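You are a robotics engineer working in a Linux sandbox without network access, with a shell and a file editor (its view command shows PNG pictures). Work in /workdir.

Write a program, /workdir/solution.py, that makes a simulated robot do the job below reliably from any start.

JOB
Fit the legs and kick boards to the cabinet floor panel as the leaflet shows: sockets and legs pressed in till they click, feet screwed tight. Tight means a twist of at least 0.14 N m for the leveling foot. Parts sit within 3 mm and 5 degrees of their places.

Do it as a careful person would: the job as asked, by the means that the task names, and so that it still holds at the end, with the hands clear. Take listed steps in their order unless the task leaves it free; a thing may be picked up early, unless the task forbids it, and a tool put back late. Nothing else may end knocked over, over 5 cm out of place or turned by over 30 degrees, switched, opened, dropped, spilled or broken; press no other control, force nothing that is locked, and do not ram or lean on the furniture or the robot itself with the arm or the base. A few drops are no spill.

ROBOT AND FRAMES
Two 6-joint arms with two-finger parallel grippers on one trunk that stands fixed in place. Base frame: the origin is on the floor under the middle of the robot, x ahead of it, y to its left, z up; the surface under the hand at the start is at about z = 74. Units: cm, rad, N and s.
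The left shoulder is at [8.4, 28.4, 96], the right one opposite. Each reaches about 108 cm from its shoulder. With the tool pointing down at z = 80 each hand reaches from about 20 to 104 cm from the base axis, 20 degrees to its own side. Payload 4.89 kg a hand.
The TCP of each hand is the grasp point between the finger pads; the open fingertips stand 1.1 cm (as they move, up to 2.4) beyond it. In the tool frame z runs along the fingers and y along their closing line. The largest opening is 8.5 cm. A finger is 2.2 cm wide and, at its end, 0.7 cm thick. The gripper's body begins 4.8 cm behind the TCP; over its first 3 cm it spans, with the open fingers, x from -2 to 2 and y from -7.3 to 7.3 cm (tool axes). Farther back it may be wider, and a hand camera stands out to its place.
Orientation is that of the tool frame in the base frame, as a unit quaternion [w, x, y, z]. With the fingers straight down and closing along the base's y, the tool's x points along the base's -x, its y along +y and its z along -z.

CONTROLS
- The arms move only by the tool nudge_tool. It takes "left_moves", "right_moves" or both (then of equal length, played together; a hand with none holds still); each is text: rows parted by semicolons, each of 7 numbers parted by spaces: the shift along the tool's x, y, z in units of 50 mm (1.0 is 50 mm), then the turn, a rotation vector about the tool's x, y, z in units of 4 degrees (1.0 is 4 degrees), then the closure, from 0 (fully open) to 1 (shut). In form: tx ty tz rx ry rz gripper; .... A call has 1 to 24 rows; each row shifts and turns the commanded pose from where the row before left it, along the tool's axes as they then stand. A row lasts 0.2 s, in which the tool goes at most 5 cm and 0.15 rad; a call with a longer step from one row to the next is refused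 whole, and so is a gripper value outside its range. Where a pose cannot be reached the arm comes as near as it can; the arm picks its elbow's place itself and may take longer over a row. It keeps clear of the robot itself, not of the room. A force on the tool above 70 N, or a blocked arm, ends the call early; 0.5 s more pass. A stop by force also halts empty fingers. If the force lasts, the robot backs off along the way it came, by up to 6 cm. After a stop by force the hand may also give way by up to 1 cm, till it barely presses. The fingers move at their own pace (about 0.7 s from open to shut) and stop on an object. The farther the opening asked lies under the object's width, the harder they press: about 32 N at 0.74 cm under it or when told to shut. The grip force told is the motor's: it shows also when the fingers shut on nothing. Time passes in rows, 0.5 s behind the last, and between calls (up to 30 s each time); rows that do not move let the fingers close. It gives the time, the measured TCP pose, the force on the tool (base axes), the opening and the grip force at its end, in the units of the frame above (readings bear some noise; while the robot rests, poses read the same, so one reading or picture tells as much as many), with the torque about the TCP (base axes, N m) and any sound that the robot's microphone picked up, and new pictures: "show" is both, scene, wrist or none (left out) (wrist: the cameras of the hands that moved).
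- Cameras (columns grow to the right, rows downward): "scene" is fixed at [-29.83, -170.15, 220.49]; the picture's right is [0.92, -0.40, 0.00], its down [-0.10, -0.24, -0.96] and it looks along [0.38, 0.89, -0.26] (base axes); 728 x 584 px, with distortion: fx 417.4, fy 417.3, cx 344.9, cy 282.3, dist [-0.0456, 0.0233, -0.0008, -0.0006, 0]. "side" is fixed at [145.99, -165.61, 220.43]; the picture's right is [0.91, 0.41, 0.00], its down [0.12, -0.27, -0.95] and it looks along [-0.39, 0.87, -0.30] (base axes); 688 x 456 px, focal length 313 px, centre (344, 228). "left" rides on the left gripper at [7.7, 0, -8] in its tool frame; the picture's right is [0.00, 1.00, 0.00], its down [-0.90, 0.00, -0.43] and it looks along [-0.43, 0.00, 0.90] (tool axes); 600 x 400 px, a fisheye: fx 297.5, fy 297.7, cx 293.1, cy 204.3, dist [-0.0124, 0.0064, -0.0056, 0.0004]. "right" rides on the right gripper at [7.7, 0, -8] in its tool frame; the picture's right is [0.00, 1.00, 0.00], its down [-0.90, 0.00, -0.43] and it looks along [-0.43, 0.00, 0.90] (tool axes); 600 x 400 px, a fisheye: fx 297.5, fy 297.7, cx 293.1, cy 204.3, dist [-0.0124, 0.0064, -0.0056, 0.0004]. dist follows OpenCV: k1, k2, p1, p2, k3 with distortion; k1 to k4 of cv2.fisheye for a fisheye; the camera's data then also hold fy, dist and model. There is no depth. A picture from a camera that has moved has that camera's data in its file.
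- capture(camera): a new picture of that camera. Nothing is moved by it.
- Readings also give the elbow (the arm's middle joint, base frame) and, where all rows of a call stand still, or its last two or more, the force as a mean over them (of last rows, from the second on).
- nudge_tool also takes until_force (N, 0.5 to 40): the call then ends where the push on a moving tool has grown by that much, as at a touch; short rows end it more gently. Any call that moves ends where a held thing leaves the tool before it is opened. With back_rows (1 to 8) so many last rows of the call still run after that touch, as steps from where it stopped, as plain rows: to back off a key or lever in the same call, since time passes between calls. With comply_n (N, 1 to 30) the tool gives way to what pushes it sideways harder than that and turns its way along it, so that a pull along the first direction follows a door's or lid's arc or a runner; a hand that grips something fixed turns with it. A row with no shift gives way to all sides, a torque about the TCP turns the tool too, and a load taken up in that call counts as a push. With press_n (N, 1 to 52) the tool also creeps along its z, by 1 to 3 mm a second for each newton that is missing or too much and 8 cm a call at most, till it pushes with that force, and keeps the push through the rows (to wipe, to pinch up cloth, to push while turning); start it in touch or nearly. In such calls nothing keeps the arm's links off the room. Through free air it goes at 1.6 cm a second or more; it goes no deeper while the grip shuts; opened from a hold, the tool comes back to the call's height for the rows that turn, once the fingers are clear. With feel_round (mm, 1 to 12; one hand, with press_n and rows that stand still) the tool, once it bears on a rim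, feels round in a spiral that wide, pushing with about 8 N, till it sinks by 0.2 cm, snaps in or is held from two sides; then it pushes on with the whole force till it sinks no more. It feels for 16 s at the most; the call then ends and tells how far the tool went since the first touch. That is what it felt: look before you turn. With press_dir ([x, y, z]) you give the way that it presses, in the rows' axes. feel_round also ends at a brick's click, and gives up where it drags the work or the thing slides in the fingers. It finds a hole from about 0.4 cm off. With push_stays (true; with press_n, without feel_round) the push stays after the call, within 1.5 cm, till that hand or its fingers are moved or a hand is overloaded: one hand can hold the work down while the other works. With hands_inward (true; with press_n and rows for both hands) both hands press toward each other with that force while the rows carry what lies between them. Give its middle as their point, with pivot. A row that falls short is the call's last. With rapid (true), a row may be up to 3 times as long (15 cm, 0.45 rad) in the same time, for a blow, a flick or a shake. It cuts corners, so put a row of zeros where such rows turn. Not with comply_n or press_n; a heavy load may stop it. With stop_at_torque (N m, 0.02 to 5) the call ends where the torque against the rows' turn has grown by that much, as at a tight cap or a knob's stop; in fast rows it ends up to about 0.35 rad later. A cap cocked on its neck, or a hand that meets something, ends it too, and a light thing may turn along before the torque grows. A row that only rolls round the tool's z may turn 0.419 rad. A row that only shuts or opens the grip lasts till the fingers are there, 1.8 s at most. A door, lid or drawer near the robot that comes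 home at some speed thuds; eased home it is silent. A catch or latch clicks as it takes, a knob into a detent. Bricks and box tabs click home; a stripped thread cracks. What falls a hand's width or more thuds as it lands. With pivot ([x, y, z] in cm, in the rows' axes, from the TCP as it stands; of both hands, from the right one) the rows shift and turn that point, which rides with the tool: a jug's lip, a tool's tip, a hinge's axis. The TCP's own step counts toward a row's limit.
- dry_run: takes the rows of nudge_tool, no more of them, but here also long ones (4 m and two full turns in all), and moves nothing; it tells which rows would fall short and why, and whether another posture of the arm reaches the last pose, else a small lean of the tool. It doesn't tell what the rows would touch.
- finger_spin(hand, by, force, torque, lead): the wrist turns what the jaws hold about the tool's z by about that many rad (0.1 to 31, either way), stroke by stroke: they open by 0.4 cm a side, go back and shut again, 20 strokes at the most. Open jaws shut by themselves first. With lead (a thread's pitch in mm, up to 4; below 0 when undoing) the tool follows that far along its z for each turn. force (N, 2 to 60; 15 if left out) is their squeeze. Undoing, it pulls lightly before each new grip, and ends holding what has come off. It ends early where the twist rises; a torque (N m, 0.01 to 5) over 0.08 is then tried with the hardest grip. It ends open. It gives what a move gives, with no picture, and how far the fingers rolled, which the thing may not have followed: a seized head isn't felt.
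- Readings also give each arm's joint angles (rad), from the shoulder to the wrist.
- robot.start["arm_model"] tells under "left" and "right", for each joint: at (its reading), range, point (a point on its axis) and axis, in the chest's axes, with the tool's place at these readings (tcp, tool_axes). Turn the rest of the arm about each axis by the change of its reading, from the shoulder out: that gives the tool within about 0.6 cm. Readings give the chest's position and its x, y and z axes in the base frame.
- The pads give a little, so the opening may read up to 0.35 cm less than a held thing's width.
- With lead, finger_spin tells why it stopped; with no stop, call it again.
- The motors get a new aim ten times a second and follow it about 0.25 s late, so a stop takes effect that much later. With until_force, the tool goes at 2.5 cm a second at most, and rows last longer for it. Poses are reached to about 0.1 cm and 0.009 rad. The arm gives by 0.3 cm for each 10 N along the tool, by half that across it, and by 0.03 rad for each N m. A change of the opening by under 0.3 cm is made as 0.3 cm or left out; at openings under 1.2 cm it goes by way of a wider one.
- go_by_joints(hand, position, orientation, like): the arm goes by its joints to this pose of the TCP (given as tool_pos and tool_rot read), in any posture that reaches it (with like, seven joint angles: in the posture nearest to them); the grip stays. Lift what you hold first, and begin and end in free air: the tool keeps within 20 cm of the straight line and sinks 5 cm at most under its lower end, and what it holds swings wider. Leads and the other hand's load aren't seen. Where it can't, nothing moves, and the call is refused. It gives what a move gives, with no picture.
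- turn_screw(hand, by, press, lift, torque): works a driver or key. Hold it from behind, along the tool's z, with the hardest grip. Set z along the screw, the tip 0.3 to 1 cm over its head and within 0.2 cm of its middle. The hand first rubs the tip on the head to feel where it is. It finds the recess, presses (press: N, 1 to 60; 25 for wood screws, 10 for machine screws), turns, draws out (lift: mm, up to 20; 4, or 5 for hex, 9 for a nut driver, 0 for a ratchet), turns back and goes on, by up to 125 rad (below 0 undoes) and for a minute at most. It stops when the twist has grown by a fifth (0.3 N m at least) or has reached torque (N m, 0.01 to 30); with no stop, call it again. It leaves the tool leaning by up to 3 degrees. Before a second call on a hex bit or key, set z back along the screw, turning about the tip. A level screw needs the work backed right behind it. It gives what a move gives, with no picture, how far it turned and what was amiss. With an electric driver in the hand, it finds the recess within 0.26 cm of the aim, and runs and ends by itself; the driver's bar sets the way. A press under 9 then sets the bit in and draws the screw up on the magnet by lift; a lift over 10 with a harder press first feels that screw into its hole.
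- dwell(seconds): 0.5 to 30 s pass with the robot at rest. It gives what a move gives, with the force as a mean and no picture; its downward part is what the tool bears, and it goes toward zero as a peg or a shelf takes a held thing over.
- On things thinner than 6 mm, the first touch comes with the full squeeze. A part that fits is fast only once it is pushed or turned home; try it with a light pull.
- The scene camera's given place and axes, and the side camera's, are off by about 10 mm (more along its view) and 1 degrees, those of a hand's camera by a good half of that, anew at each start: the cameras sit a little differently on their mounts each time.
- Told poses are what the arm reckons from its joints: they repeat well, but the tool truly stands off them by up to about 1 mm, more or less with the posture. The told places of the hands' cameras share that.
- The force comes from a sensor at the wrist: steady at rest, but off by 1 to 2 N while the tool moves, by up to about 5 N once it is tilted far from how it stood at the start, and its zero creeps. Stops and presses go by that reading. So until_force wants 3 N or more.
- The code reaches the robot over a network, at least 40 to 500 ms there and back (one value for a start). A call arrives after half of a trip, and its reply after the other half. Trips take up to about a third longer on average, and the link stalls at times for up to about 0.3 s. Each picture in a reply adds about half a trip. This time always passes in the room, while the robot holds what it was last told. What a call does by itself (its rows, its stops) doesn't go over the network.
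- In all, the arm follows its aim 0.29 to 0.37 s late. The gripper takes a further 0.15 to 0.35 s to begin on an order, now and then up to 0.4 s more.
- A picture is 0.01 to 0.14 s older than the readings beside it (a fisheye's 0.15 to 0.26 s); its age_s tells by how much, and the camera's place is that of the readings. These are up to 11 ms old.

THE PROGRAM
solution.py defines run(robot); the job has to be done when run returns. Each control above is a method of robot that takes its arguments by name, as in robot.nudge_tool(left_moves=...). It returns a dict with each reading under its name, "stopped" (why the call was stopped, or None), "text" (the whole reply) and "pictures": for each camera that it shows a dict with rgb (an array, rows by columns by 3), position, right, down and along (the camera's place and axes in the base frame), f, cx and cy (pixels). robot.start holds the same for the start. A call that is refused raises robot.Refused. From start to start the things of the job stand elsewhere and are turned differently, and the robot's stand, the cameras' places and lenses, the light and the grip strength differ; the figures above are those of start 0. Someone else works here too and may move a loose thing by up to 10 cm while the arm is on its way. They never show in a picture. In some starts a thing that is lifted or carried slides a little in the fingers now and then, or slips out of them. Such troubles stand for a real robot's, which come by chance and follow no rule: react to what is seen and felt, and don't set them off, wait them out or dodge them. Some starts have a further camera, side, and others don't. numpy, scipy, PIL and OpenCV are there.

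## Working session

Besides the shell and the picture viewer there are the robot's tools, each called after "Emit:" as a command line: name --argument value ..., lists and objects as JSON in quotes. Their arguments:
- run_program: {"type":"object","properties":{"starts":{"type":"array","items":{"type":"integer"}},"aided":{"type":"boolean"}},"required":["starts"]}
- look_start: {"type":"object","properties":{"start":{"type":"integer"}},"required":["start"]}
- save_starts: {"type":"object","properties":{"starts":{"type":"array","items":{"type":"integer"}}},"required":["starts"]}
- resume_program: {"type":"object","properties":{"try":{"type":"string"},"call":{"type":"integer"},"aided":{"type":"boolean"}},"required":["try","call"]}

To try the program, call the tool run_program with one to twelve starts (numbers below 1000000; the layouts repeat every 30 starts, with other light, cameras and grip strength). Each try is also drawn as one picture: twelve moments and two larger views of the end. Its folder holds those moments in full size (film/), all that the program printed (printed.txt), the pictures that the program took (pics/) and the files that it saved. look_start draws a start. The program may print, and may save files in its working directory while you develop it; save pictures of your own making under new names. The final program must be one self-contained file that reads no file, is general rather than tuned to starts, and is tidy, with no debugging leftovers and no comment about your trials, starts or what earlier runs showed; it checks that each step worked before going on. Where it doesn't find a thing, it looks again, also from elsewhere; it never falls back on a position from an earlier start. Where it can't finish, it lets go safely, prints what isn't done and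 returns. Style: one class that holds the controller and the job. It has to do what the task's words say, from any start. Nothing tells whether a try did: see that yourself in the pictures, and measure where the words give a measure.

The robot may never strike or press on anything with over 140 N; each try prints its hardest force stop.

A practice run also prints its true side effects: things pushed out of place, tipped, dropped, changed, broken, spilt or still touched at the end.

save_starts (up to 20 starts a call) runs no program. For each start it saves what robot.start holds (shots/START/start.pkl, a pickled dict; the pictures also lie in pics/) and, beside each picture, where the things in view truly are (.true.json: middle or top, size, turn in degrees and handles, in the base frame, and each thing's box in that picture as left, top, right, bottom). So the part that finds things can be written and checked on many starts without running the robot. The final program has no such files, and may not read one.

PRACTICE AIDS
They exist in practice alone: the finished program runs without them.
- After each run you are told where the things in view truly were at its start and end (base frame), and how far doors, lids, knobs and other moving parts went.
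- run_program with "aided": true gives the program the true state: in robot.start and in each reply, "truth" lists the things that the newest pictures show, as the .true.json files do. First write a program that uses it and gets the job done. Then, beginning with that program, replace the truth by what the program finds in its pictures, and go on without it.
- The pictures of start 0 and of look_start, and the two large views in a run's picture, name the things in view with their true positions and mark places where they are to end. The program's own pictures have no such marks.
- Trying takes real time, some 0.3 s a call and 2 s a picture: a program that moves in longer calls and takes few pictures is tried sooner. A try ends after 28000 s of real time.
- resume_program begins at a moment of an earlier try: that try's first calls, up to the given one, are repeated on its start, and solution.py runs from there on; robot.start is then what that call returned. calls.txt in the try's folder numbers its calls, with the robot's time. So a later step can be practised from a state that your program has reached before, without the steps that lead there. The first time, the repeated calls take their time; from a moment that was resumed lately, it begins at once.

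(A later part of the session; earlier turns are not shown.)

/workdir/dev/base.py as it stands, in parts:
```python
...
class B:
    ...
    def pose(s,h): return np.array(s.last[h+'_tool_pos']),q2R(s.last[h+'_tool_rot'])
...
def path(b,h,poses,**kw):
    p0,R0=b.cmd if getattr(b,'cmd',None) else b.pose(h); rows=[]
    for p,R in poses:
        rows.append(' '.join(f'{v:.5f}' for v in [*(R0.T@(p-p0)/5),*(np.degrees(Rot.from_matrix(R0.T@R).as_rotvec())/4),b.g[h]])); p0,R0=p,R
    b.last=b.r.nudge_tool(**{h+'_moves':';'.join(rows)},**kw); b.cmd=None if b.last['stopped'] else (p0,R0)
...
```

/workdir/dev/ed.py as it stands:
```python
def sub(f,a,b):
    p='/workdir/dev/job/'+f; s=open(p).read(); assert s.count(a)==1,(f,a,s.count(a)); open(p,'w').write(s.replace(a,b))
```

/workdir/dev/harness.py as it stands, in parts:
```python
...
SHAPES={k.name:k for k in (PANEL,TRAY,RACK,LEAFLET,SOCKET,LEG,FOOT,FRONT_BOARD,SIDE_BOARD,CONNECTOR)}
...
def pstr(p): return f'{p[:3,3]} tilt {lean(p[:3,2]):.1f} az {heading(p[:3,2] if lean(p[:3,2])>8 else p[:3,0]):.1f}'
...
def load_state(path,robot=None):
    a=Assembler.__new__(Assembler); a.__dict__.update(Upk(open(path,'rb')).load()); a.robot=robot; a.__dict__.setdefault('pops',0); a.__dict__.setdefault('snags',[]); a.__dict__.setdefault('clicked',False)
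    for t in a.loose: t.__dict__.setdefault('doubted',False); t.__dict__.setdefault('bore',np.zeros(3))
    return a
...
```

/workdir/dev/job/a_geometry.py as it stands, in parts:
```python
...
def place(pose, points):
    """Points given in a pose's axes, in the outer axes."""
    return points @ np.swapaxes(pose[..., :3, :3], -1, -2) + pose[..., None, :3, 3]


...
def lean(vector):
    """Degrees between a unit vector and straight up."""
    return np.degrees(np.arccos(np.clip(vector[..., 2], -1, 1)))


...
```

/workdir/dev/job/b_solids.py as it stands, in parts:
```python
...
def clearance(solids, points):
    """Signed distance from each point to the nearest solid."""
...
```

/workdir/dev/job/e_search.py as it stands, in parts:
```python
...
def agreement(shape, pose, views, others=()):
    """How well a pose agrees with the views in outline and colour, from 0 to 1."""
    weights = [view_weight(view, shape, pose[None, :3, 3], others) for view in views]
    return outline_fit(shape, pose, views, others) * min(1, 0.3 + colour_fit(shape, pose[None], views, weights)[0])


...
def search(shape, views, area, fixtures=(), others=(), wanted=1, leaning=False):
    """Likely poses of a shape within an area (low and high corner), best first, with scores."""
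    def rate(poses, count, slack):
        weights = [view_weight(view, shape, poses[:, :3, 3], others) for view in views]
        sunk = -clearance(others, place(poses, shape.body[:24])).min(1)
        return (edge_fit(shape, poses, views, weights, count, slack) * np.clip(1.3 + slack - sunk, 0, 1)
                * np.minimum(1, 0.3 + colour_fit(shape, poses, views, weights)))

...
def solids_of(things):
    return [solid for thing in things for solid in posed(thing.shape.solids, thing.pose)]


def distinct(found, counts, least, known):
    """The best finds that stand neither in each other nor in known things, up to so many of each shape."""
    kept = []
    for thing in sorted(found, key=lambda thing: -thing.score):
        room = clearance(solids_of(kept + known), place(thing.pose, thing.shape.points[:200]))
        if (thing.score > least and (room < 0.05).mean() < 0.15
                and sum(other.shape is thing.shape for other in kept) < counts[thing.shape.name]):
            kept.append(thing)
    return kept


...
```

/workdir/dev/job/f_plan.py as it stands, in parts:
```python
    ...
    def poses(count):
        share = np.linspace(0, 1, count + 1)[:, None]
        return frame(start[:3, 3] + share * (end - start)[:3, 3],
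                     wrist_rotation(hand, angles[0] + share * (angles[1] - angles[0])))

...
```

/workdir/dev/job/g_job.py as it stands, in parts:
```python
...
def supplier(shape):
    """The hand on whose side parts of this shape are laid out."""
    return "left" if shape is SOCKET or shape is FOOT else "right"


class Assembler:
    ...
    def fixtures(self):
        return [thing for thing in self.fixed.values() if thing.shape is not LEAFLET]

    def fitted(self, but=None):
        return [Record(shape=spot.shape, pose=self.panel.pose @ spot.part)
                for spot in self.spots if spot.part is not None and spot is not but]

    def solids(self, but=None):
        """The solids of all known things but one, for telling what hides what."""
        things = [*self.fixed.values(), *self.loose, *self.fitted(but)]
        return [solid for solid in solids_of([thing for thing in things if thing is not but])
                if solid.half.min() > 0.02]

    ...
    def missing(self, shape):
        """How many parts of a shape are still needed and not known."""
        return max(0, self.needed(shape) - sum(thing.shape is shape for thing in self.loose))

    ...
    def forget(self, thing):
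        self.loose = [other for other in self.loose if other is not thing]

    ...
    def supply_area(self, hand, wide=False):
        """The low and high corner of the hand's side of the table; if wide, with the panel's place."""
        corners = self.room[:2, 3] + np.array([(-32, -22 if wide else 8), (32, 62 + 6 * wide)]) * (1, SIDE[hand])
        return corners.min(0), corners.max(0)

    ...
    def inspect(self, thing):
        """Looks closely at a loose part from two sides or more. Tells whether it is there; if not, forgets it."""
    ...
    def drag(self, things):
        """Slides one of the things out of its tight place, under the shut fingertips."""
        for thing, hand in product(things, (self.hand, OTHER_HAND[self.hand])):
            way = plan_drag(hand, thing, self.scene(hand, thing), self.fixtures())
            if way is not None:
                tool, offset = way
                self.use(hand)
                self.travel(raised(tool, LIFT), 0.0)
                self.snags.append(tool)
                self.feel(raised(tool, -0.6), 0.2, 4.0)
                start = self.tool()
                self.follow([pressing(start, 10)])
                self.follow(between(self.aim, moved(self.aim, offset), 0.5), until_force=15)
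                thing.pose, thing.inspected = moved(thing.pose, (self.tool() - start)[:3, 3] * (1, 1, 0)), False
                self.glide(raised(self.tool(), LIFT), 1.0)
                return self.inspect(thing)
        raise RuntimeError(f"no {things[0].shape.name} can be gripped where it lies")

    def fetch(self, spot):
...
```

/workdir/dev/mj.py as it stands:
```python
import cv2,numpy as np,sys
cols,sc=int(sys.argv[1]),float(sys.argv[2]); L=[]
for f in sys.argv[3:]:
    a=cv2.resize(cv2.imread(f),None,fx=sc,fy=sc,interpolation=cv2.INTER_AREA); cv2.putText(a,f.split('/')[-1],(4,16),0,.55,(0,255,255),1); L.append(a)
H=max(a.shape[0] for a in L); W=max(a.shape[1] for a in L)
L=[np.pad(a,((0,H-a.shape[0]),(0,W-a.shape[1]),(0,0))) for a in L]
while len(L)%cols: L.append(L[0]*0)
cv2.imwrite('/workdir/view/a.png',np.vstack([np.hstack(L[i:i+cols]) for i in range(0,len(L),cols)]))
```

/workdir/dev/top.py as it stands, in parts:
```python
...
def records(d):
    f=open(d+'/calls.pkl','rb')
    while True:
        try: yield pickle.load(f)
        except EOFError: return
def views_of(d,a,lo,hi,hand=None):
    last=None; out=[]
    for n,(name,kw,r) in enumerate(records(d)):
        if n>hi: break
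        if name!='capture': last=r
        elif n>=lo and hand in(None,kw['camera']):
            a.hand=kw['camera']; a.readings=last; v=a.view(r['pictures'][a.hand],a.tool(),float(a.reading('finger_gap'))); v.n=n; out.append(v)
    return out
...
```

Emit:
run_program --starts '[181,182,184,185,187,189,191,194]' --aided true

```text
start 181: the program ran to its end; ended at 1663 s after 649 calls; force stops 0; side effects: none; picture: runs/030_start181/film.png
truly, at the start (base frame, cm): cabinet floor panel middle [78.7, -8.8, 74.9], turned -90.0 degrees; front kick board middle [77.0, -39.4, 79.3], turned 0.0 degrees; side kick board middle [77.3, -48.2, 79.3], turned 0.0 degrees; corner connector middle [89.8, -32.7, 79.3], turned 156.0 degrees; leg socket middle [60.8, 11.8, 76.0], turned -124.0 degrees; cabinet leg middle [61.0, -24.3, 75.6], turned -122.0 degrees; leveling foot middle [77.2, 21.7, 76.5], turned -90.0 degrees; leg socket middle [77.2, 13.2, 77.1], turned -90.0 degrees; cabinet leg middle [71.4, -30.3, 79.4], turned -90.0 degrees; leveling foot middle [87.2, 21.7, 76.5], turned -90.0 degrees; leg socket middle [87.2, 13.2, 77.1], turned -90.0 degrees; cabinet leg middle [77.6, -30.3, 79.4], turned -90.0 degrees; leveling foot middle [58.6, 31.8, 76.4], turned -95.0 degrees; leg socket middle [67.2, 21.7, 77.1], turned -90.0 degrees; cabinet leg middle [83.8, -30.3, 79.4], turned -90.0 degrees; leveling foot middle [77.2, 30.2, 76.5], turned -90.0 degrees
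truly, at the end (base frame, cm): cabinet floor panel middle [78.8, -8.7, 74.9], turned -89.0 degrees; front kick board middle [69.0, -7.6, 79.9], turned -89.0 degrees; side kick board middle [80.3, -19.4, 79.9], turned 1.0 degrees; corner connector middle [67.4, -21.7, 79.9], turned -89.0 degrees; leg socket middle [70.0, 0.6, 76.5], turned -126.0 degrees; cabinet leg middle [70.5, -18.4, 80.5], turned -118.0 degrees; leveling foot middle [87.5, -18.0, 84.8], turned -113.0 degrees; leg socket middle [87.0, 1.0, 76.5], turned -99.0 degrees; cabinet leg middle [87.5, -18.0, 80.5], turned -76.0 degrees; leveling foot middle [70.5, -18.4, 84.8], turned -119.0 degrees; leg socket middle [70.5, -18.4, 76.5], turned -117.0 degrees; cabinet leg middle [87.0, 1.0, 80.5], turned -65.0 degrees; leveling foot middle [70.0, 0.6, 84.8], turned -138.0 degrees; leg socket middle [87.5, -18.0, 76.5], turned -124.0 degrees; cabinet leg middle [70.0, 0.6, 80.4], turned -63.0 degrees; leveling foot middle [87.0, 1.0, 84.8], turned -112.0 degrees
Trouble: the socket is not in the fingers.
Trouble: the front board is not in the fingers.
Trouble: the side board is not in the fingers.

start 182: the program ran to its end; ended at 2295 s after 800 calls; force stops 0; side effects: none; picture: runs/030_start182/film.png
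truly, at the start (base frame, cm): cabinet floor panel middle [79.2, -9.0, 74.9], turned -94.0 degrees; front kick board middle [75.4, -39.4, 79.3], turned -4.0 degrees; side kick board middle [75.1, -48.2, 79.3], turned -4.0 degrees; corner connector middle [97.7, -30.4, 75.5], turned 93.0 degrees; leg socket middle [67.2, 13.2, 77.1], turned -90.0 degrees; cabinet leg middle [66.3, -28.6, 76.8], turned -47.0 degrees; leveling foot middle [77.2, 21.7, 76.5], turned -90.0 degrees; leg socket middle [77.2, 13.2, 77.1], turned -90.0 degrees; cabinet leg middle [61.1, -24.2, 75.6], turned -100.0 degrees; leveling foot middle [87.2, 21.7, 76.5], turned -90.0 degrees; leg socket middle [87.2, 13.2, 77.1], turned -90.0 degrees; cabinet leg middle [71.7, -30.3, 76.8], turned -73.0 degrees; leveling foot middle [67.2, 30.2, 76.5], turned -90.0 degrees; leg socket middle [60.7, 22.7, 76.0], turned -46.0 degrees; cabinet leg middle [86.1, -31.9, 76.8], turned -165.0 degrees; leveling foot middle [77.2, 30.2, 76.5], turned -90.0 degrees
truly, at the end (base frame, cm): cabinet floor panel middle [79.9, -8.8, 74.9], turned -96.0 degrees; front kick board middle [70.5, -6.5, 79.9], turned -96.0 degrees; side kick board middle [80.1, -19.7, 79.9], turned -6.0 degrees; corner connector middle [67.0, -20.2, 79.9], turned 174.0 degrees; leg socket middle [87.3, -19.2, 76.5], turned -114.0 degrees; cabinet leg middle [72.5, 1.5, 80.5], turned 162.0 degrees; leveling foot middle [89.4, -0.3, 84.8], turned -101.0 degrees; leg socket middle [89.4, -0.3, 76.5], turned -100.0 degrees; cabinet leg middle [70.4, -17.3, 80.5], turned -157.0 degrees; leveling foot middle [72.5, 1.5, 84.8], turned -108.0 degrees; leg socket middle [70.4, -17.3, 76.5], turned -121.0 degrees; cabinet leg middle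 [87.3, -19.2, 80.5], turned -177.0 degrees; leveling foot middle [87.3, -19.2, 84.8], turned -135.0 degrees; leg socket middle [72.5, 1.5, 76.5], turned -55.0 degrees; cabinet leg middle [89.4, -0.3, 80.5], turned -94.0 degrees; leveling foot middle [70.4, -17.3, 84.8], turned -117.0 degrees
Trouble: the socket is not in the fingers.
Trouble: the front board is not in the fingers.
Trouble: the front board is not in the fingers.
Trouble: the side board is not in the fingers.
Trouble: the connector is not in the fingers.

start 184: the program ran to its end; ended at 1361 s after 476 calls; force stops 0; side effects: none; picture: runs/030_start184/film.png
truly, at the start (base frame, cm): cabinet floor panel middle [78.7, -8.8, 74.9], turned -90.0 degrees; front kick board middle [77.0, -39.4, 79.3], turned 0.0 degrees; side kick board middle [77.3, -48.2, 79.3], turned 0.0 degrees; corner connector middle [90.3, -30.0, 79.3], turned -90.0 degrees; leg socket middle [67.2, 13.2, 77.1], turned -90.0 degrees; cabinet leg middle [62.8, -32.8, 76.8], turned -153.0 degrees; leveling foot middle [77.2, 21.7, 76.5], turned -90.0 degrees; leg socket middle [77.2, 13.2, 77.1], turned -90.0 degrees; cabinet leg middle [60.7, -24.2, 75.6], turned -110.0 degrees; leveling foot middle [87.2, 21.7, 76.5], turned -90.0 degrees; leg socket middle [87.2, 13.2, 77.1], turned -90.0 degrees; cabinet leg middle [73.9, -29.0, 76.8], turned 78.0 degrees; leveling foot middle [67.2, 30.2, 76.5], turned -90.0 degrees; leg socket middle [59.0, 21.9, 75.9], turned 4.0 degrees; cabinet leg middle [83.8, -30.3, 79.4], turned -90.0 degrees; leveling foot middle [77.2, 30.2, 76.5], turned -90.0 degrees
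truly, at the end (base frame, cm): cabinet floor panel middle [78.8, -8.7, 74.9], turned -90.0 degrees; front kick board middle [61.2, -17.0, 78.3], turned -123.0 degrees; side kick board middle [77.3, -48.2, 79.3], turned 0.0 degrees; corner connector middle [90.3, -30.0, 79.3], turned -90.0 degrees; leg socket middle [87.3, -18.3, 76.5], turned -121.0 degrees; cabinet leg middle [70.3, 0.8, 80.5], turned 161.0 degrees; leveling foot middle [77.2, 21.7, 76.5], turned -90.0 degrees; leg socket middle [87.3, 0.7, 76.5], turned -107.0 degrees; cabinet leg middle [87.3, -18.3, 80.5], turned -176.0 degrees; leveling foot middle [87.2, 21.7, 76.5], turned -90.0 degrees; leg socket middle [70.3, 0.8, 76.5], turned -101.0 degrees; cabinet leg middle [70.3, -18.2, 80.5], turned 152.0 degrees; leveling foot middle [67.2, 30.2, 76.5], turned -90.0 degrees; leg socket middle [70.3, -18.2, 76.5], turned -35.0 degrees; cabinet leg middle [87.3, 0.7, 80.5], turned -68.0 degrees; leveling foot middle [77.2, 30.2, 76.5], turned -90.0 degrees
Trouble: the leg is not in the fingers.
Trouble: the leg is not in the fingers.
Trouble: the front board is not in the fingers.
Trouble: the front board is not where it was.
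Trouble: the front board is not in the fingers.
Trouble: the front board is not where it was.
Trouble: no front board can be gripped where it lies.
Trouble: no front board can be gripped where it lies.
Trouble: no front board can be gripped where it lies.
Not done: front board, side board, connector, foot, foot, foot, foot

start 185: the program ran to its end; ended at 6099 s after 1604 calls; force stops 0; side effects: leg tube0 on the floor; picture: runs/030_start185/film.png
truly, at the start (base frame, cm): cabinet floor panel middle [83.3, 2.0, 74.9], turned -89.0 degrees; front kick board middle [75.4, -31.0, 79.3], turned 6.0 degrees; side kick board middle [76.6, -39.7, 79.3], turned 6.0 degrees; corner connector middle [89.5, -21.0, 79.3], turned -44.0 degrees; leg socket middle [67.2, 23.2, 77.1], turned -90.0 degrees; cabinet leg middle [60.1, -20.8, 76.8], turned -103.0 degrees; leveling foot middle [77.2, 31.7, 76.5], turned -90.0 degrees; leg socket middle [77.2, 23.2, 77.1], turned -90.0 degrees; cabinet leg middle [69.2, -20.7, 76.8], turned -75.0 degrees; leveling foot middle [87.2, 31.7, 76.5], turned -90.0 degrees; leg socket middle [87.2, 23.2, 77.1], turned -90.0 degrees; cabinet leg middle [75.1, -21.9, 79.4], turned -84.0 degrees; leveling foot middle [60.3, 39.9, 75.9], turned 145.0 degrees; leg socket middle [67.2, 31.7, 77.1], turned -90.0 degrees; cabinet leg middle [81.4, -19.7, 76.8], turned -117.0 degrees; leveling foot middle [77.2, 40.2, 76.5], turned -90.0 degrees
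truly, at the end (base frame, cm): cabinet floor panel middle [83.4, 2.0, 74.9], turned -89.0 degrees; front kick board middle [75.4, -31.0, 79.3], turned 6.0 degrees; side kick board middle [76.6, -39.7, 79.3], turned 6.0 degrees; corner connector middle [89.5, -21.0, 79.3], turned -44.0 degrees; leg socket middle [92.1, -7.4, 76.5], turned -110.0 degrees; cabinet leg middle [62.8, 55.4, 1.6], turned -127.0 degrees; leveling foot middle [77.2, 31.7, 76.5], turned -90.0 degrees; leg socket middle [75.1, -7.7, 76.5], turned -121.0 degrees; cabinet leg middle [92.1, -7.4, 80.5], turned 95.0 degrees; leveling foot middle [87.2, 31.7, 76.5], turned -90.0 degrees; leg socket middle [74.7, 11.3, 76.5], turned -103.0 degrees; cabinet leg middle [91.7, 11.6, 80.5], turned -54.0 degrees; leg socket middle [91.7, 11.6, 76.5], turned -104.0 degrees; cabinet leg middle [74.7, 11.3, 80.5], turned -67.0 degrees; leveling foot middle [77.2, 40.2, 76.5], turned -90.0 degrees; kick board rack middle [75.6, -31.4, 75.8], turned -84.0 degrees
Trouble: the leg is not in the fingers.
Trouble: no leg is found.
Trouble: no leg is found.
Trouble: no leg is found.
Trouble: no leg is found.
Trouble: no leg is found.
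Trouble: no leg is found.
Traceback (most recent call last):
  File "<string>", line 138, in dev_run
  File "g_job.py", line 857, in do_job
  File "<string>", line 122, in work
KeyboardInterrupt: too many troubles

start 187: the program ran to its end; ended at 2028 s after 816 calls; force stops 0; side effects: none; picture: runs/030_start187/film.png
truly, at the start (base frame, cm): cabinet floor panel middle [79.7, -8.4, 74.9], turned -89.0 degrees; front kick board middle [75.6, -41.0, 79.3], turned -5.0 degrees; side kick board middle [85.4, -55.3, 79.3], turned 162.0 degrees; corner connector middle [89.6, -33.0, 79.3], turned -95.0 degrees; leg socket middle [64.4, 12.7, 77.1], turned -90.0 degrees; cabinet leg middle [59.0, -26.1, 75.6], turned 180.0 degrees; leveling foot middle [74.5, 21.1, 76.5], turned -90.0 degrees; leg socket middle [74.4, 12.6, 77.1], turned -90.0 degrees; cabinet leg middle [67.7, -33.7, 76.8], turned -121.0 degrees; leveling foot middle [84.5, 21.0, 76.5], turned -90.0 degrees; leg socket middle [84.4, 12.5, 77.1], turned -90.0 degrees; cabinet leg middle [71.6, -28.6, 76.8], turned -130.0 degrees; leveling foot middle [64.6, 29.7, 76.5], turned -90.0 degrees; leg socket middle [64.5, 21.2, 77.1], turned -90.0 degrees; cabinet leg middle [78.3, -33.7, 76.8], turned -17.0 degrees; leveling foot middle [74.6, 29.6, 76.5], turned -90.0 degrees
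truly, at the end (base frame, cm): cabinet floor panel middle [80.2, -8.5, 74.9], turned -89.0 degrees; front kick board middle [70.6, -7.3, 79.9], turned -89.0 degrees; side kick board middle [81.8, -19.1, 79.9], turned 1.0 degrees; corner connector middle [68.8, -21.3, 79.9], turned -89.0 degrees; leg socket middle [88.8, -17.9, 76.5], turned -107.0 degrees; cabinet leg middle [88.6, 1.1, 80.5], turned -168.0 degrees; leveling foot middle [88.8, -17.9, 84.8], turned -117.0 degrees; leg socket middle [88.6, 1.1, 76.5], turned -108.0 degrees; cabinet leg middle [71.8, -18.1, 80.5], turned 159.0 degrees; leveling foot middle [71.6, 0.9, 84.8], turned -102.0 degrees; leg socket middle [71.6, 0.9, 76.5], turned -101.0 degrees; cabinet leg middle [71.6, 0.9, 80.5], turned -64.0 degrees; leveling foot middle [71.8, -18.1, 84.8], turned -129.0 degrees; leg socket middle [71.8, -18.1, 76.5], turned 174.0 degrees; cabinet leg middle [88.8, -17.9, 80.5], turned -108.0 degrees; leveling foot middle [88.6, 1.1, 84.8], turned -112.0 degrees
Trouble: the socket is not in the fingers.
Trouble: the socket is not in the fingers.
Trouble: the leg is not in the fingers.
Trouble: the side board is not in the fingers.

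start 189: the program ran to its end; ended at 1723 s after 676 calls; force stops 0; side effects: none; picture: runs/030_start189/film.png
truly, at the start (base frame, cm): cabinet floor panel middle [78.7, -3.8, 74.9], turned -90.0 degrees; front kick board middle [76.2, -33.9, 79.3], turned -1.0 degrees; side kick board middle [84.8, -53.5, 76.3], turned -161.0 degrees; corner connector middle [98.5, -25.6, 75.3], turned -88.0 degrees; leg socket middle [67.8, 17.7, 77.1], turned -78.0 degrees; cabinet leg middle [64.6, -24.6, 79.4], turned -91.0 degrees; leveling foot middle [75.9, 28.1, 76.5], turned -78.0 degrees; leg socket middle [77.6, 19.8, 77.1], turned -78.0 degrees; cabinet leg middle [70.8, -24.7, 79.4], turned -91.0 degrees; leveling foot middle [85.7, 30.2, 76.5], turned -78.0 degrees; leg socket middle [87.4, 21.8, 77.1], turned -78.0 degrees; cabinet leg middle [77.0, -24.8, 79.4], turned -91.0 degrees; leveling foot middle [64.3, 34.4, 76.5], turned -78.0 degrees; leg socket middle [66.1, 26.0, 77.1], turned -78.0 degrees; cabinet leg middle [67.1, -41.4, 76.8], turned -175.0 degrees; leveling foot middle [74.1, 36.4, 76.5], turned -78.0 degrees
truly, at the end (base frame, cm): cabinet floor panel middle [78.9, -3.7, 74.9], turned -90.0 degrees; front kick board middle [69.2, -2.4, 79.9], turned -90.0 degrees; side kick board middle [80.2, -14.4, 79.9], turned 0.0 degrees; corner connector middle [67.2, -16.5, 79.9], turned -180.0 degrees; leg socket middle [87.4, -13.1, 76.5], turned -105.0 degrees; cabinet leg middle [87.3, 5.9, 80.5], turned -59.0 degrees; leveling foot middle [70.4, -13.2, 84.8], turned -116.0 degrees; leg socket middle [70.4, -13.2, 76.5], turned -97.0 degrees; cabinet leg middle [70.3, 5.8, 80.5], turned -117.0 degrees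; leveling foot middle [70.3, 5.8, 84.8], turned -93.0 degrees; leg socket middle [70.3, 5.8, 76.5], turned -92.0 degrees; cabinet leg middle [87.4, -13.1, 80.5], turned -76.0 degrees; leveling foot middle [87.4, -13.1, 84.8], turned -110.0 degrees; leg socket middle [87.3, 5.8, 76.5], turned -105.0 degrees; cabinet leg middle [70.4, -13.2, 80.5], turned -179.0 degrees; leveling foot middle [87.3, 5.9, 84.8], turned -91.0 degrees
Trouble: the leg is not in the fingers.
Trouble: the front board is not in the fingers.
Trouble: the side board is not in the fingers.
Trouble: the side board is not in the fingers.
Trouble: the connector is not in the fingers.

start 191: the program ran to its end; ended at 2251 s after 781 calls; force stops 0; side effects: none; picture: runs/030_start191/film.png
truly, at the start (base frame, cm): cabinet floor panel middle [78.3, -7.0, 74.9], turned -173.0 degrees; front kick board middle [78.3, -41.3, 79.3], turned 5.0 degrees; side kick board middle [79.4, -50.1, 79.3], turned 5.0 degrees; corner connector middle [92.3, -33.2, 79.3], turned 34.0 degrees; leg socket middle [65.5, 14.4, 77.1], turned -88.0 degrees; cabinet leg middle [64.3, -32.9, 76.8], turned -59.0 degrees; leveling foot middle [75.2, 23.2, 76.5], turned -88.0 degrees; leg socket middle [75.5, 14.7, 77.1], turned -88.0 degrees; cabinet leg middle [75.0, -34.0, 76.8], turned 40.0 degrees; leveling foot middle [85.2, 23.5, 76.5], turned -88.0 degrees; leg socket middle [85.5, 15.0, 77.1], turned -88.0 degrees; cabinet leg middle [75.5, -28.0, 76.5], turned 135.0 degrees; leveling foot middle [65.0, 31.4, 76.5], turned -88.0 degrees; leg socket middle [65.2, 22.9, 77.1], turned -88.0 degrees; cabinet leg middle [80.8, -33.8, 76.8], turned 170.0 degrees; leveling foot middle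 [75.0, 31.7, 76.5], turned -88.0 degrees
truly, at the end (base frame, cm): cabinet floor panel middle [78.1, -6.8, 74.9], turned -174.0 degrees; front kick board middle [78.4, 3.0, 79.9], turned -174.0 degrees; side kick board middle [67.5, -9.4, 79.9], turned -84.0 degrees; corner connector middle [64.0, 3.4, 79.9], turned 96.0 degrees; leg socket middle [86.6, 2.7, 76.5], turned -86.0 degrees; cabinet leg middle [86.6, 2.7, 80.5], turned -116.0 degrees; leveling foot middle [69.6, -16.3, 84.8], turned -112.0 degrees; leg socket middle [67.7, 0.5, 76.5], turned -116.0 degrees; cabinet leg middle [67.7, 0.5, 80.5], turned -45.0 degrees; leveling foot middle [67.7, 0.5, 84.8], turned -112.0 degrees; leg socket middle [69.6, -16.3, 76.5], turned -114.0 degrees; cabinet leg middle [88.5, -14.2, 80.5], turned -173.0 degrees; leveling foot middle [88.5, -14.2, 84.8], turned -119.0 degrees; leg socket middle [88.5, -14.2, 76.5], turned -111.0 degrees; cabinet leg middle [69.6, -16.3, 80.5], turned -127.0 degrees; leveling foot middle [86.6, 2.7, 84.8], turned -110.0 degrees
Trouble: the socket is not in the fingers.
Trouble: no socket is found.
Trouble: the socket is not in the fingers.
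Trouble: the fingers met something beside the leg.
Trouble: the front board is not in the fingers.

start 194: the program ran to its end; ended at 1770 s after 697 calls; force stops 0; side effects: none; picture: runs/030_start194/film.png
truly, at the start (base frame, cm): cabinet floor panel middle [81.1, -8.2, 74.9], turned -90.0 degrees; front kick board middle [77.7, -39.8, 79.3], turned 0.0 degrees; side kick board middle [73.8, -51.6, 78.1], turned 0.0 degrees; corner connector middle [93.3, -28.7, 79.3], turned -139.0 degrees; leg socket middle [61.1, 14.2, 76.1], turned 100.0 degrees; cabinet leg middle [65.9, -30.7, 79.4], turned -90.0 degrees; leveling foot middle [77.2, 21.7, 76.5], turned -90.0 degrees; leg socket middle [77.2, 13.2, 77.1], turned -90.0 degrees; cabinet leg middle [72.1, -30.7, 79.4], turned -90.0 degrees; leveling foot middle [87.2, 21.7, 76.5], turned -90.0 degrees; leg socket middle [87.2, 13.2, 77.1], turned -90.0 degrees; cabinet leg middle [76.9, -28.7, 76.8], turned 63.0 degrees; leveling foot middle [67.2, 30.2, 76.5], turned -90.0 degrees; leg socket middle [67.2, 21.7, 77.1], turned -90.0 degrees; cabinet leg middle [83.5, -31.8, 76.8], turned -130.0 degrees; leveling foot middle [77.2, 30.2, 76.5], turned -90.0 degrees
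truly, at the end (base frame, cm): cabinet floor panel middle [80.8, -8.4, 74.9], turned -89.0 degrees; front kick board middle [71.1, -7.1, 79.9], turned -89.0 degrees; side kick board middle [82.3, -19.0, 79.9], turned 1.0 degrees; corner connector middle [69.3, -21.1, 79.9], turned -90.0 degrees; leg socket middle [72.4, -18.0, 76.5], turned 73.0 degrees; cabinet leg middle [89.2, 1.2, 80.5], turned -67.0 degrees; leveling foot middle [89.2, 1.2, 84.8], turned -107.0 degrees; leg socket middle [89.4, -17.8, 76.5], turned -104.0 degrees; cabinet leg middle [89.4, -17.8, 80.5], turned -73.0 degrees; leveling foot middle [72.2, 1.0, 84.8], turned -111.0 degrees; leg socket middle [72.2, 1.0, 76.5], turned -92.0 degrees; cabinet leg middle [72.4, -18.0, 80.5], turned 140.0 degrees; leveling foot middle [89.4, -17.8, 84.8], turned -134.0 degrees; leg socket middle [89.2, 1.2, 76.5], turned -111.0 degrees; cabinet leg middle [72.2, 1.0, 80.5], turned -70.0 degrees; leveling foot middle [72.4, -18.0, 84.8], turned -128.0 degrees
Trouble: the socket is not in the fingers.
Trouble: the leg is not in the fingers.
Trouble: the side board is not in the fingers.
Trouble: the connector is not in the fingers.
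Trouble: the foot is not in the fingers.
```

```bash
cd /workdir; for f in runs/0[12]*_start*/log.txt runs/030*/log.txt; do awk -v f=$f '/ take /{t=$0} /LOST/{match(t,/take \[[^]]*\]/); a=substr(t,RSTART,RLENGTH); match($0,/p \[[^]]*\]/); b=substr($0,RSTART,RLENGTH); getline n; match(n,/TROUBLE.*/); print substr(f,6,13),a,b,substr(n,RSTART+8,22)}' $f; done | head -50; grep -E 'INJ|TROUBLE|inspect|=====|LOST|missing|drag|found|plan ' runs/030_start184/log.txt | sed -n '/front board/,$p' | cut -c1-220 | head -40; grep -E 'INJ' runs/030_start185/log.txt
```

```text
016_start56/l take [ 64.14 -25.55  75.61] p [ 64.6  -25.21  80.36] the leg is not in the 
017_start38/l take [ 85.33 -59.15  78.16] p [ 80.21 -42.06  89.22] the side board is not 
017_start63/l take [ 73.07 -30.8   77.24] p [ 76.21 -30.28  94.31] the connector is not i
019_start59/l take [ 72.8  -30.54  79.51] p [88.72  2.42 87.76] the leg is not in the 
019_start59/l take [ 80.12 -32.73  76.79] p [ 77.18 -31.54  81.7 ] the leg is not in the 
024_start103/ take [ 65.98 -32.36  79.47] p [ 64.38 -28.81  86.41] the leg is not in the 
024_start104/ take [ 92.52 -28.66  79.31] p [ 92.88 -29.12  87.01] the connector is not i
024_start108/ take [83.46 31.43 76.52] p [83.31 31.51 82.04] the foot is not in the
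027_start122/ take [77.18 21.67 76.51] p [88.47 -1.86 87.78] the foot is not in the
027_start126/ take [83.11 -3.6  76.73] p [78.62 -5.03 84.47] the connector is not i
027_start130/ take [ 76.26 -53.45  79.36] p [ 78.28 -26.06  90.11] the side board is not 
027_start137/ take [ 85.98 -54.25  78.13] p [ 75.94 -19.11  96.38] the side board is not 
028_start159/ take [77.64 19.74 77.13] p [ 73.99 -11.32  83.07] the socket is not in t
029_start169/ take [79.63 -4.7  77.47] p [79.62 -7.8  90.34] the leg is not in the 
029_start169/ take [ 76.94 -42.85  79.28] p [ 76.22 -42.85  86.56] the front board is not
029_start179/ take [ 76.88 -51.26  79.35] p [ 74.08 -41.33  94.7 ] the side board is not 
030_start182/ take [ 75.25 -41.94  79.27] p [ 74.55 -41.87  94.56] the front board is not
030_start184/ take [ 77.01 -42.02  79.3 ] p [61.89 -6.78 94.63] the front board is not
030_start187/ take [67.28 17.86 78.34] p [ 75.31 -14.22  84.76] the socket is not in t
030_start189/ take [ 79.02 -28.73  79.37] p [ 76.3  -26.84  86.79] the side board is not 
[ 287  754.5   123] ===== front board [-12.3    1.33]
[ 287  754.5   123] plan right front board [ 76.99 -42.03  79.3 ] tilt 0.1 az -0.1 cost 0.3 final True open 3.2 lean 0->0 cam [-8.36  0.   11.39] tcp [-0.66  0.    3.39] goal [66.42 -7.38 79.97] (0.0s)
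[ 297  774.5   123]   LOST r p [61.89 -6.78 94.63] F [ 0.5  0.7 -0.5] T [-0.05  0.07  0.02] gap 0.0 in row 13 (right hand): the held thing left the tool; the comm
[ 297  774.5   123] TROUBLE the front board is not in the fingers
[ 297  774.5   123] ===== front board [-12.3    1.33]
[ 314  810.6   140]    found front board [ 76.24 -50.89  79.29] tilt 0.0 az 0.2 0.44
[ 328  869.9   164] inspect True front board [ 76.24 -50.79  79.28] tilt 0.2 az -0.3 0.48 bore 0.00 moved [0.1  0.46] | truth d [ 17.35 -36.57   1.59] yaw -83.0 tilt 103
[ 328  869.9   164] missing {}
[ 328  869.9   165] plan right front board [ 76.24 -50.79  79.28] tilt 0.2 az -0.3 cost 7.4 final False open 5.1 lean 0->0 cam [10.84 -3.9   8.29] tcp [10.84  3.8   0.29] goal [ 77.13 -35.82  79.27] (1.0s)
[ 345  935.2   188] inspect False front board [ 76.24 -50.79  79.28] tilt 0.2 az -0.3 0.48 bore 0.00 moved [0. 0.] | truth d [ 17.35 -36.57   1.59] yaw -83.0 tilt 103
[ 345  935.2   188] TROUBLE the front board is not where it was
[ 345  935.2   188] ===== front board [-12.3    1.33]
[ 361  980.7   205]    found front board [ 59.55 -12.    75.64] tilt 98.3 az -173.8 0.49
[ 370 1017.3   218] inspect True front board [ 59.5  -11.64  75.21] tilt 102.2 az -173.3 0.52 bore 0.00 moved [0.56 4.02] | truth d [ 0.04 -0.03  0.07] yaw -83.0 tilt 103
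[ 370 1017.3   218] missing {}
[ 370 1017.3   218] plan right front board [ 59.5  -11.64  75.21] tilt 102.2 az -173.3 cost 10.4 final False open 6.1 lean 62->40 cam [-8.16  3.68 11.14] tcp [-8.16  4.44  0.06] goal [ 77.13 -30.82  79.27] (0.4s)
[ 381 1053.4   219] INJECTED drop front board [ 70.58 -20.34  99.54] 0.0
[ 381 1053.4   219] TROUBLE the front board is not in the fingers
[ 381 1053.4   219] ===== front board [-12.3    1.33]
[ 397 1085.3   235]    found front board [ 78.28 -50.87  79.29] tilt 0.0 az 179.9 0.52
[ 397 1085.3   235] missing {}
[ 397 1085.3   236] plan right front board [ 78.28 -50.87  79.29] tilt 0.0 az 179.9 cost 4.3 final False open 6.1 lean 0->0 cam [-8.17 -3.9   8.29] tcp [-8.17  3.8   0.29] goal [ 77.13 -30.82  79.27] (0.3s)
[ 413 1146.7   261] inspect False front board [ 78.28 -50.87  79.29] tilt 0.0 az 179.9 0.52 bore 0.00 moved [0. 0.] | truth d [ 17.08 -36.49   0.99] yaw -123.0 tilt 101
[ 413 1146.7   261] TROUBLE the front board is not where it was
[ 413 1146.7   261] ===== front board [-12.3    1.33]
[ 429 1195.6   280]    found front board [ 76.24 -50.79  79.28] tilt 0.1 az -0.4 0.44
[ 443 1257.9   308] inspect True front board [ 76.3  -50.35  79.38] tilt 7.2 az 0.1 0.38 bore 0.00 moved [0.45 7.13] | truth d [ 15.1  -30.75   1.4 ] yaw -123.0 tilt 101
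[ 443 1257.9   308] missing {}
[ 443 1257.9   311] drag front board
[ 443 1257.9   312] TROUBLE no front board can be gripped where it lies
[ 443 1257.9   312] ===== front board [-12.3    1.33]
[ 459 1310.8   321] missing {}
[ 459 1310.8   323] drag front board
[ 459 1310.8   324] TROUBLE no front board can be gripped where it lies
[ 459 1310.8   324] ===== front board [-12.3    1.33]
[ 475 1350.7   334] missing {}
[ 475 1350.7   336] drag front board
[ 475 1350.7   336] TROUBLE no front board can be gripped where it lies
[ 179  543.8    86] INJECTED drop leg [64.55 -7.22 85.66] 0.0
```

```bash
cd /workdir/dev && python3 - <<'E'
from ed import sub
sub('e_search.py','''        sunk = -clearance(others, place(poses, shape.body[:24])).min(1)
''','''        sunk = -np.minimum(clearance(others, place(poses, shape.body[:24])).min(1),
                           3 * clearance(others, poses[:, :3, 3]))
''')
sub('e_search.py','''        room = clearance(solids_of(kept + known), place(thing.pose, thing.shape.points[:200]))
        if (thing.score > least and (room < 0.05).mean() < 0.15
''','''        room, inside = (clearance(solids_of(kept + known), place(thing.pose, points))
                        for points in (thing.shape.points[:200], thing.shape.paints[0][1]))
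        if (thing.score > least and (room < 0.05).mean() < 0.15 and inside.min() > 0
''')
sub('g_job.py','''                return self.inspect(thing)
        raise RuntimeError(f"no {things[0].shape.name} can be gripped where it lies")''','''                return self.inspect(thing)
        self.forget(things[0])
        raise RuntimeError(f"no {things[0].shape.name} can be gripped where it lies")''')
E
cat > t48.py <<'E'
from top import *
def test(d,st,lo,hi,shape,spare=0,drop=lambda t:False):
    a=load_state(glob.glob(f'../runs/{d}/st_{st:04d}*.pkl')[0]); a.robot=Record(n=0); a.loose=[t for t in a.loose if t.shape is not shape]
    V=views_of('../runs/'+d,a,lo,hi); t0=time.process_time()
    f=search(shape,V,a.supply_area(a.hand,True),a.fixtures(),a.solids(),1+spare)
    print(d,lo,hi,len(V),a.hand,shape.name,f'{time.process_time()-t0:.0f}s')
    for t in distinct(f,{shape.name:3},.2,a.loose+a.fitted()): print('    ',pstr(t.pose),round(t.score,2))
for lo,hi in ((297,314),(345,361),(381,397),(413,429),(443,459)): test('030_start184',345,lo,hi,FRONT_BOARD)
test('029_start180',567,567,583,FRONT_BOARD)
test('029_start169',442,442,458,FRONT_BOARD)
E
python3 t48.py; cd ..; python3 dev/mj.py 2 0.7 runs/030_start184/ov/0370_inspect.jpg runs/030_start184/ov/037[1-9]_take.jpg runs/030_start184/ov/03[89]*_aim.jpg runs/030_start184/ov/04[12]*_aim.jpg && echo ok
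```

```text
030_start184 297 314 8 right front board 7s
     [ 59.8  -14.01  75.44] tilt 91.6 az 6.3 0.39
030_start184 345 361 9 right front board 12s
     [ 59.46 -11.55  75.21] tilt 93.6 az -172.7 0.45
030_start184 381 397 8 right front board 11s
     [ 61.7  -17.35  74.54] tilt 97.3 az 145.3 0.24
030_start184 413 429 9 right front board 12s
     [ 76.36 -51.61  79.26] tilt 169.5 az -89.7 0.3
     [ 61.72 -16.94  75.74] tilt 90.3 az 148.1 0.24
030_start184 443 459 9 right front board 12s
     [ 61.63 -17.02  75.3 ] tilt 96.2 az 145.4 0.25
029_start180 567 583 9 right front board 17s
     [ 76.45 -41.37  80.57] tilt 31.1 az 87.5 0.39
029_start169 442 458 9 right front board 8s
     [ 61.65 -23.96  75.92] tilt 95.2 az -135.9 0.35
ok
```

View /workdir/view/a.png

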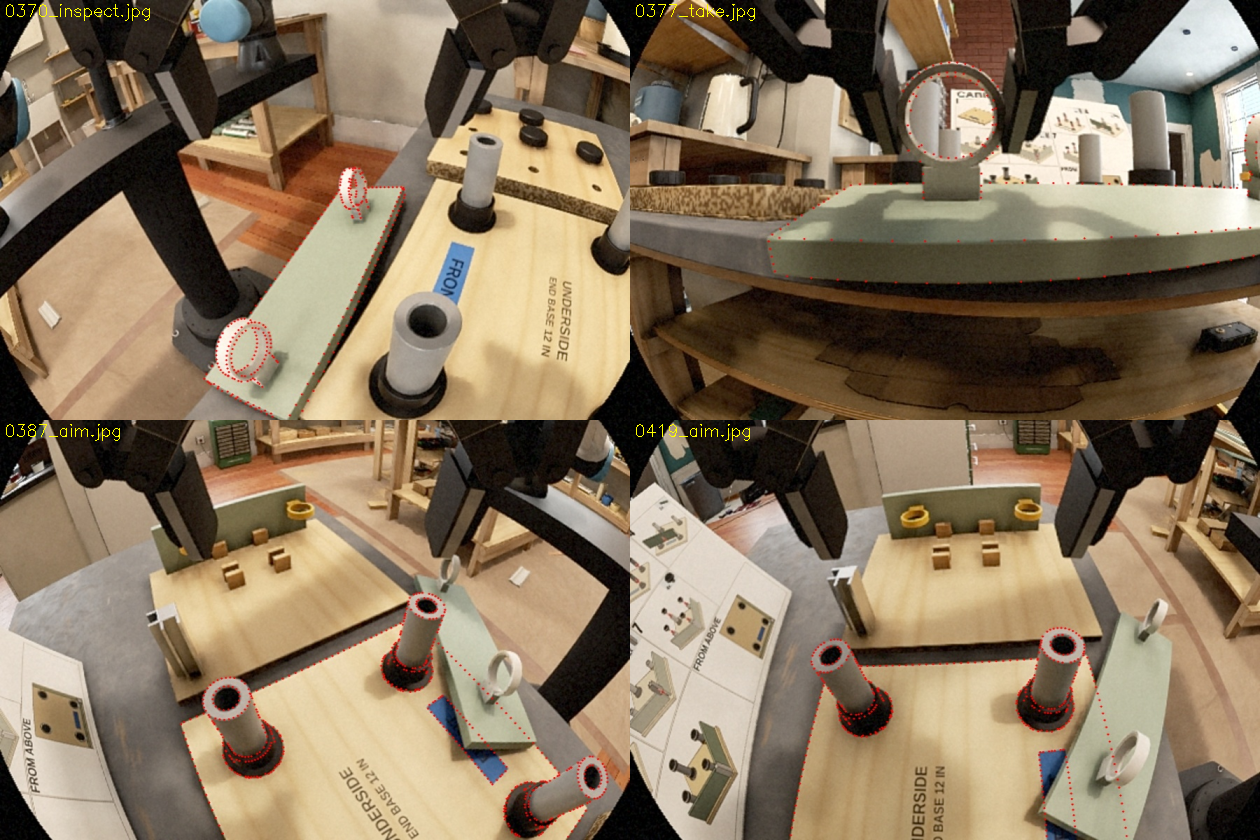

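```bash
cd /workdir/dev && cat > t50.py <<'E'
# benchmark: finding dropped parts in the first look-again views.  usage: t50.py 'name-filter' part n
from top import *
KEY={'front board':'front','side board':'side','connector':'connector','leg':'cabinet leg','socket':'socket','foot':'foot'}
OFF={'front board':[0,2.62,0],'side board':[0,2.62,0],'connector':[.6,.6,0]}
def events():
    for d in sorted(glob.glob('../runs/02[4-9]_*')+glob.glob('../runs/03*_*')):
        if not os.path.exists(d+'/log.txt'): continue
        L=open(d+'/log.txt').read().split('\n'); name=None
        for i,l in enumerate(L):
            m=re.search('TROUBLE (?:the (.*) is not in the fingers|no (.*) is found|the (.*) is not where)',l)
            if m:
                name=[g for g in m.groups() if g][0]
                j=next((k for k in range(i,len(L)) if '=====' in L[k]),None); k=next((k for k in range(i,len(L)) if ' survey ' in L[k]),None)
                if j and k and k>j and not any('=====' in x for x in L[j+1:k]): yield d,name,int(L[j][1:5]),int(L[k][1:5])
ev=[e for e in events() if re.search(sys.argv[1],e[1]) and 'start185' not in e[0]]
part,n=map(int,sys.argv[2:4]) if len(sys.argv)>2 else (0,1)
for d,name,lo,hi in ev[part::n]:
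    shape=SHAPES[name]; a=load_state(glob.glob(f'{d}/st_{lo:04d}*.pkl')[-1]); a.robot=Record(n=0)
    T={}
    for i,(nm,kw,r) in enumerate(records(d)):
        if lo<i<=hi:
            for t in r.get('truth') or []:
                if KEY[name] in t['name']: T[t['name'],tuple(np.round(np.array(t['centre'])/2))]=t
        if i>hi: break
    V=views_of(d,a,lo,hi); V=[v for v in V]
    a.loose=[t for t in a.loose if supplier(t.shape)!=a.hand or agreement(t.shape,t.pose,V,a.solids(t))>max(.3,.8*t.score)]
    if shape.size>6 or shape is CONNECTOR: a.loose=[t for t in a.loose if t.shape is not shape]
    cen=lambda t:place(t.pose,np.array([OFF.get(name,[0,0,0.])]))[0]
    K=[cen(t) for t in a.loose+a.fitted() if t.shape is shape]
    T=[t for t in T.values() if all(np.linalg.norm(k-t['centre'])>1.5 for k in K)]
    t0=time.process_time()
    f=distinct(search(shape,V,a.supply_area(a.hand,True),a.fixtures(),a.solids(),max(1,a.missing(shape))),{name:3},.15,a.loose+a.fitted())
    s=' | '.join(f"{t.score:.2f} d {min([np.linalg.norm(cen(t)-x['centre']) for x in T],default=99):.1f} tilt {lean(t.pose[:3,2]):.0f}" for t in f[:2])
    print(d[8:],lo,name,[(x['centre'],x['tilt']) for x in T][:2],'->',s,f'({time.process_time()-t0:.0f}s)',flush=True)
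E
(python3 t50.py board 0 2 > /tmp/b0.txt & python3 t50.py board 1 2 > /tmp/b1.txt; wait); cat /tmp/b0.txt /tmp/b1.txt | sort | tee /tmp/base_board.txt
```

```text
024_start87 378 front board [([69.4, -8.4, 78.4], 109)] -> 0.23 d 1.5 tilt 90 | 0.22 d 2.3 tilt 81 (9s)
024_start87 465 front board [([69.4, -8.4, 78.4], 109)] -> 0.24 d 1.5 tilt 90 (10s)
027_start130 226 side board [([80.3, -30.5, 79.3], 0)] -> 0.69 d 0.2 tilt 0 (11s)
027_start137 357 side board [([88.2, -21.6, 76.7], 28)] -> 0.51 d 0.6 tilt 35 (12s)
027_start137 398 side board [([88.3, -21.4, 76.7], 28)] -> 0.58 d 0.3 tilt 30 (13s)
027_start137 442 side board [([88.3, -21.4, 76.7], 28)] -> 0.54 d 0.6 tilt 36 (13s)
029_start166 312 side board [([76.9, -48.5, 79.3], 0)] -> 0.70 d 0.0 tilt 0 | 0.21 d 47.1 tilt 52 (12s)
029_start167 338 side board [([86.4, -36.4, 76.9], 42)] -> 0.71 d 0.1 tilt 43 (9s)
029_start169 375 front board [([76.6, -40.2, 79.3], 0)] -> 0.72 d 0.1 tilt 0 (8s)
029_start169 401 front board [([65.2, -27.8, 78.8], 95)] -> 0.65 d 0.1 tilt 95 (8s)
029_start169 442 front board [([61.1, -23.9, 78.4], 97)] -> 0.35 d 0.2 tilt 95 (8s)
029_start169 549 front board [([61.1, -23.9, 78.4], 97)] -> 0.38 d 0.3 tilt 93 (8s)
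029_start170 252 front board [([69.4, -14.6, 79.4], 11)] -> 0.57 d 0.3 tilt 10 (13s)
029_start170 298 side board [([75.4, -46.9, 77.6], 60)] -> 0.46 d 0.4 tilt 53 | 0.34 d 1.1 tilt 47 (13s)
029_start173 236 front board [([66.9, -26.6, 78.7], 95)] -> 0.69 d 0.1 tilt 94 (8s)
029_start173 321 side board [([76.5, -49.6, 79.3], 0)] -> 0.72 d 0.1 tilt 0 (8s)
029_start179 401 front board [([78.1, -34.5, 77.9], 28)] -> 0.69 d 0.1 tilt 30 (12s)
029_start179 447 side board [([77.0, -48.7, 79.3], 0)] -> 0.66 d 0.0 tilt 0 | 0.19 d 0.8 tilt 32 (11s)
029_start179 472 side board [([77.5, -43.9, 76.9], 42)] -> 0.74 d 0.1 tilt 43 (12s)
029_start180 473 front board [([76.4, -39.3, 78.4], 46)] -> 0.46 d 10.7 tilt 180 | 0.43 d 0.7 tilt 32 (13s)
029_start180 519 front board [([76.4, -39.3, 78.4], 46)] -> 0.54 d 0.4 tilt 39 | 0.27 d 11.5 tilt 171 (16s)
029_start180 567 front board [([76.4, -39.3, 78.4], 46)] -> 0.39 d 0.8 tilt 31 (17s)
029_start180 613 front board [([76.4, -39.3, 78.4], 46)] -> 0.66 d 0.1 tilt 44 (16s)
029_start180 661 front board [([76.4, -39.3, 78.4], 46)] -> 0.53 d 0.7 tilt 37 | 0.20 d 12.3 tilt 156 (16s)
029_start180 707 front board [([76.4, -39.3, 78.4], 46)] -> 0.39 d 0.7 tilt 31 | 0.25 d 15.5 tilt 2 (14s)
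029_start180 755 side board [([77.7, -43.3, 76.9], 42)] -> 0.79 d 0.1 tilt 43 (12s)
030_start181 286 front board [([74.9, -33.3, 79.3], 0)] -> 0.77 d 0.1 tilt 0 (10s)
030_start181 329 side board [([77.2, -48.2, 79.3], 0)] -> 0.74 d 0.1 tilt 0 (10s)
030_start182 296 front board [([74.2, -41.9, 82.6], 41)] -> 0.52 d 0.4 tilt 42 | 0.34 d 7.0 tilt 179 (9s)
030_start182 330 front board [([74.9, -36.7, 79.7], 68)] -> 0.37 d 0.1 tilt 84 | 0.34 d 11.4 tilt 0 (8s)
030_start182 399 side board [([78.1, -28.4, 76.1], 52)] -> 0.76 d 0.1 tilt 52 (9s)
030_start184 297 front board [([58.9, -11.6, 77.7], 103)] -> 0.39 d 2.5 tilt 92 (9s)
030_start184 345 front board [([58.9, -11.6, 77.7], 103)] -> 0.45 d 0.4 tilt 94 (11s)
030_start184 381 front board [([61.2, -17.0, 78.3], 101)] -> 0.24 d 1.2 tilt 97 (11s)
030_start184 413 front board [([61.2, -17.0, 78.3], 101)] -> 0.30 d 35.4 tilt 170 | 0.24 d 0.4 tilt 90 (11s)
030_start187 477 side board [([77.5, -38.1, 79.3], 0)] -> 0.71 d 0.1 tilt 0 (11s)
030_start189 235 front board [([74.6, -29.3, 77.9], 28)] -> 0.73 d 0.1 tilt 30 (13s)
030_start189 286 side board [([80.6, -26.6, 79.3], 0)] -> 0.74 d 0.1 tilt 0 (12s)
030_start189 311 side board [([80.3, -26.4, 79.3], 0)] -> 0.74 d 0.1 tilt 0 (12s)
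030_start191 440 front board [([78.1, -34.6, 77.9], 28)] -> 0.75 d 0.2 tilt 28 (8s)
030_start194 296 side board [([74.0, -33.7, 76.9], 42)] -> 0.80 d 0.1 tilt 43 (6s)
```

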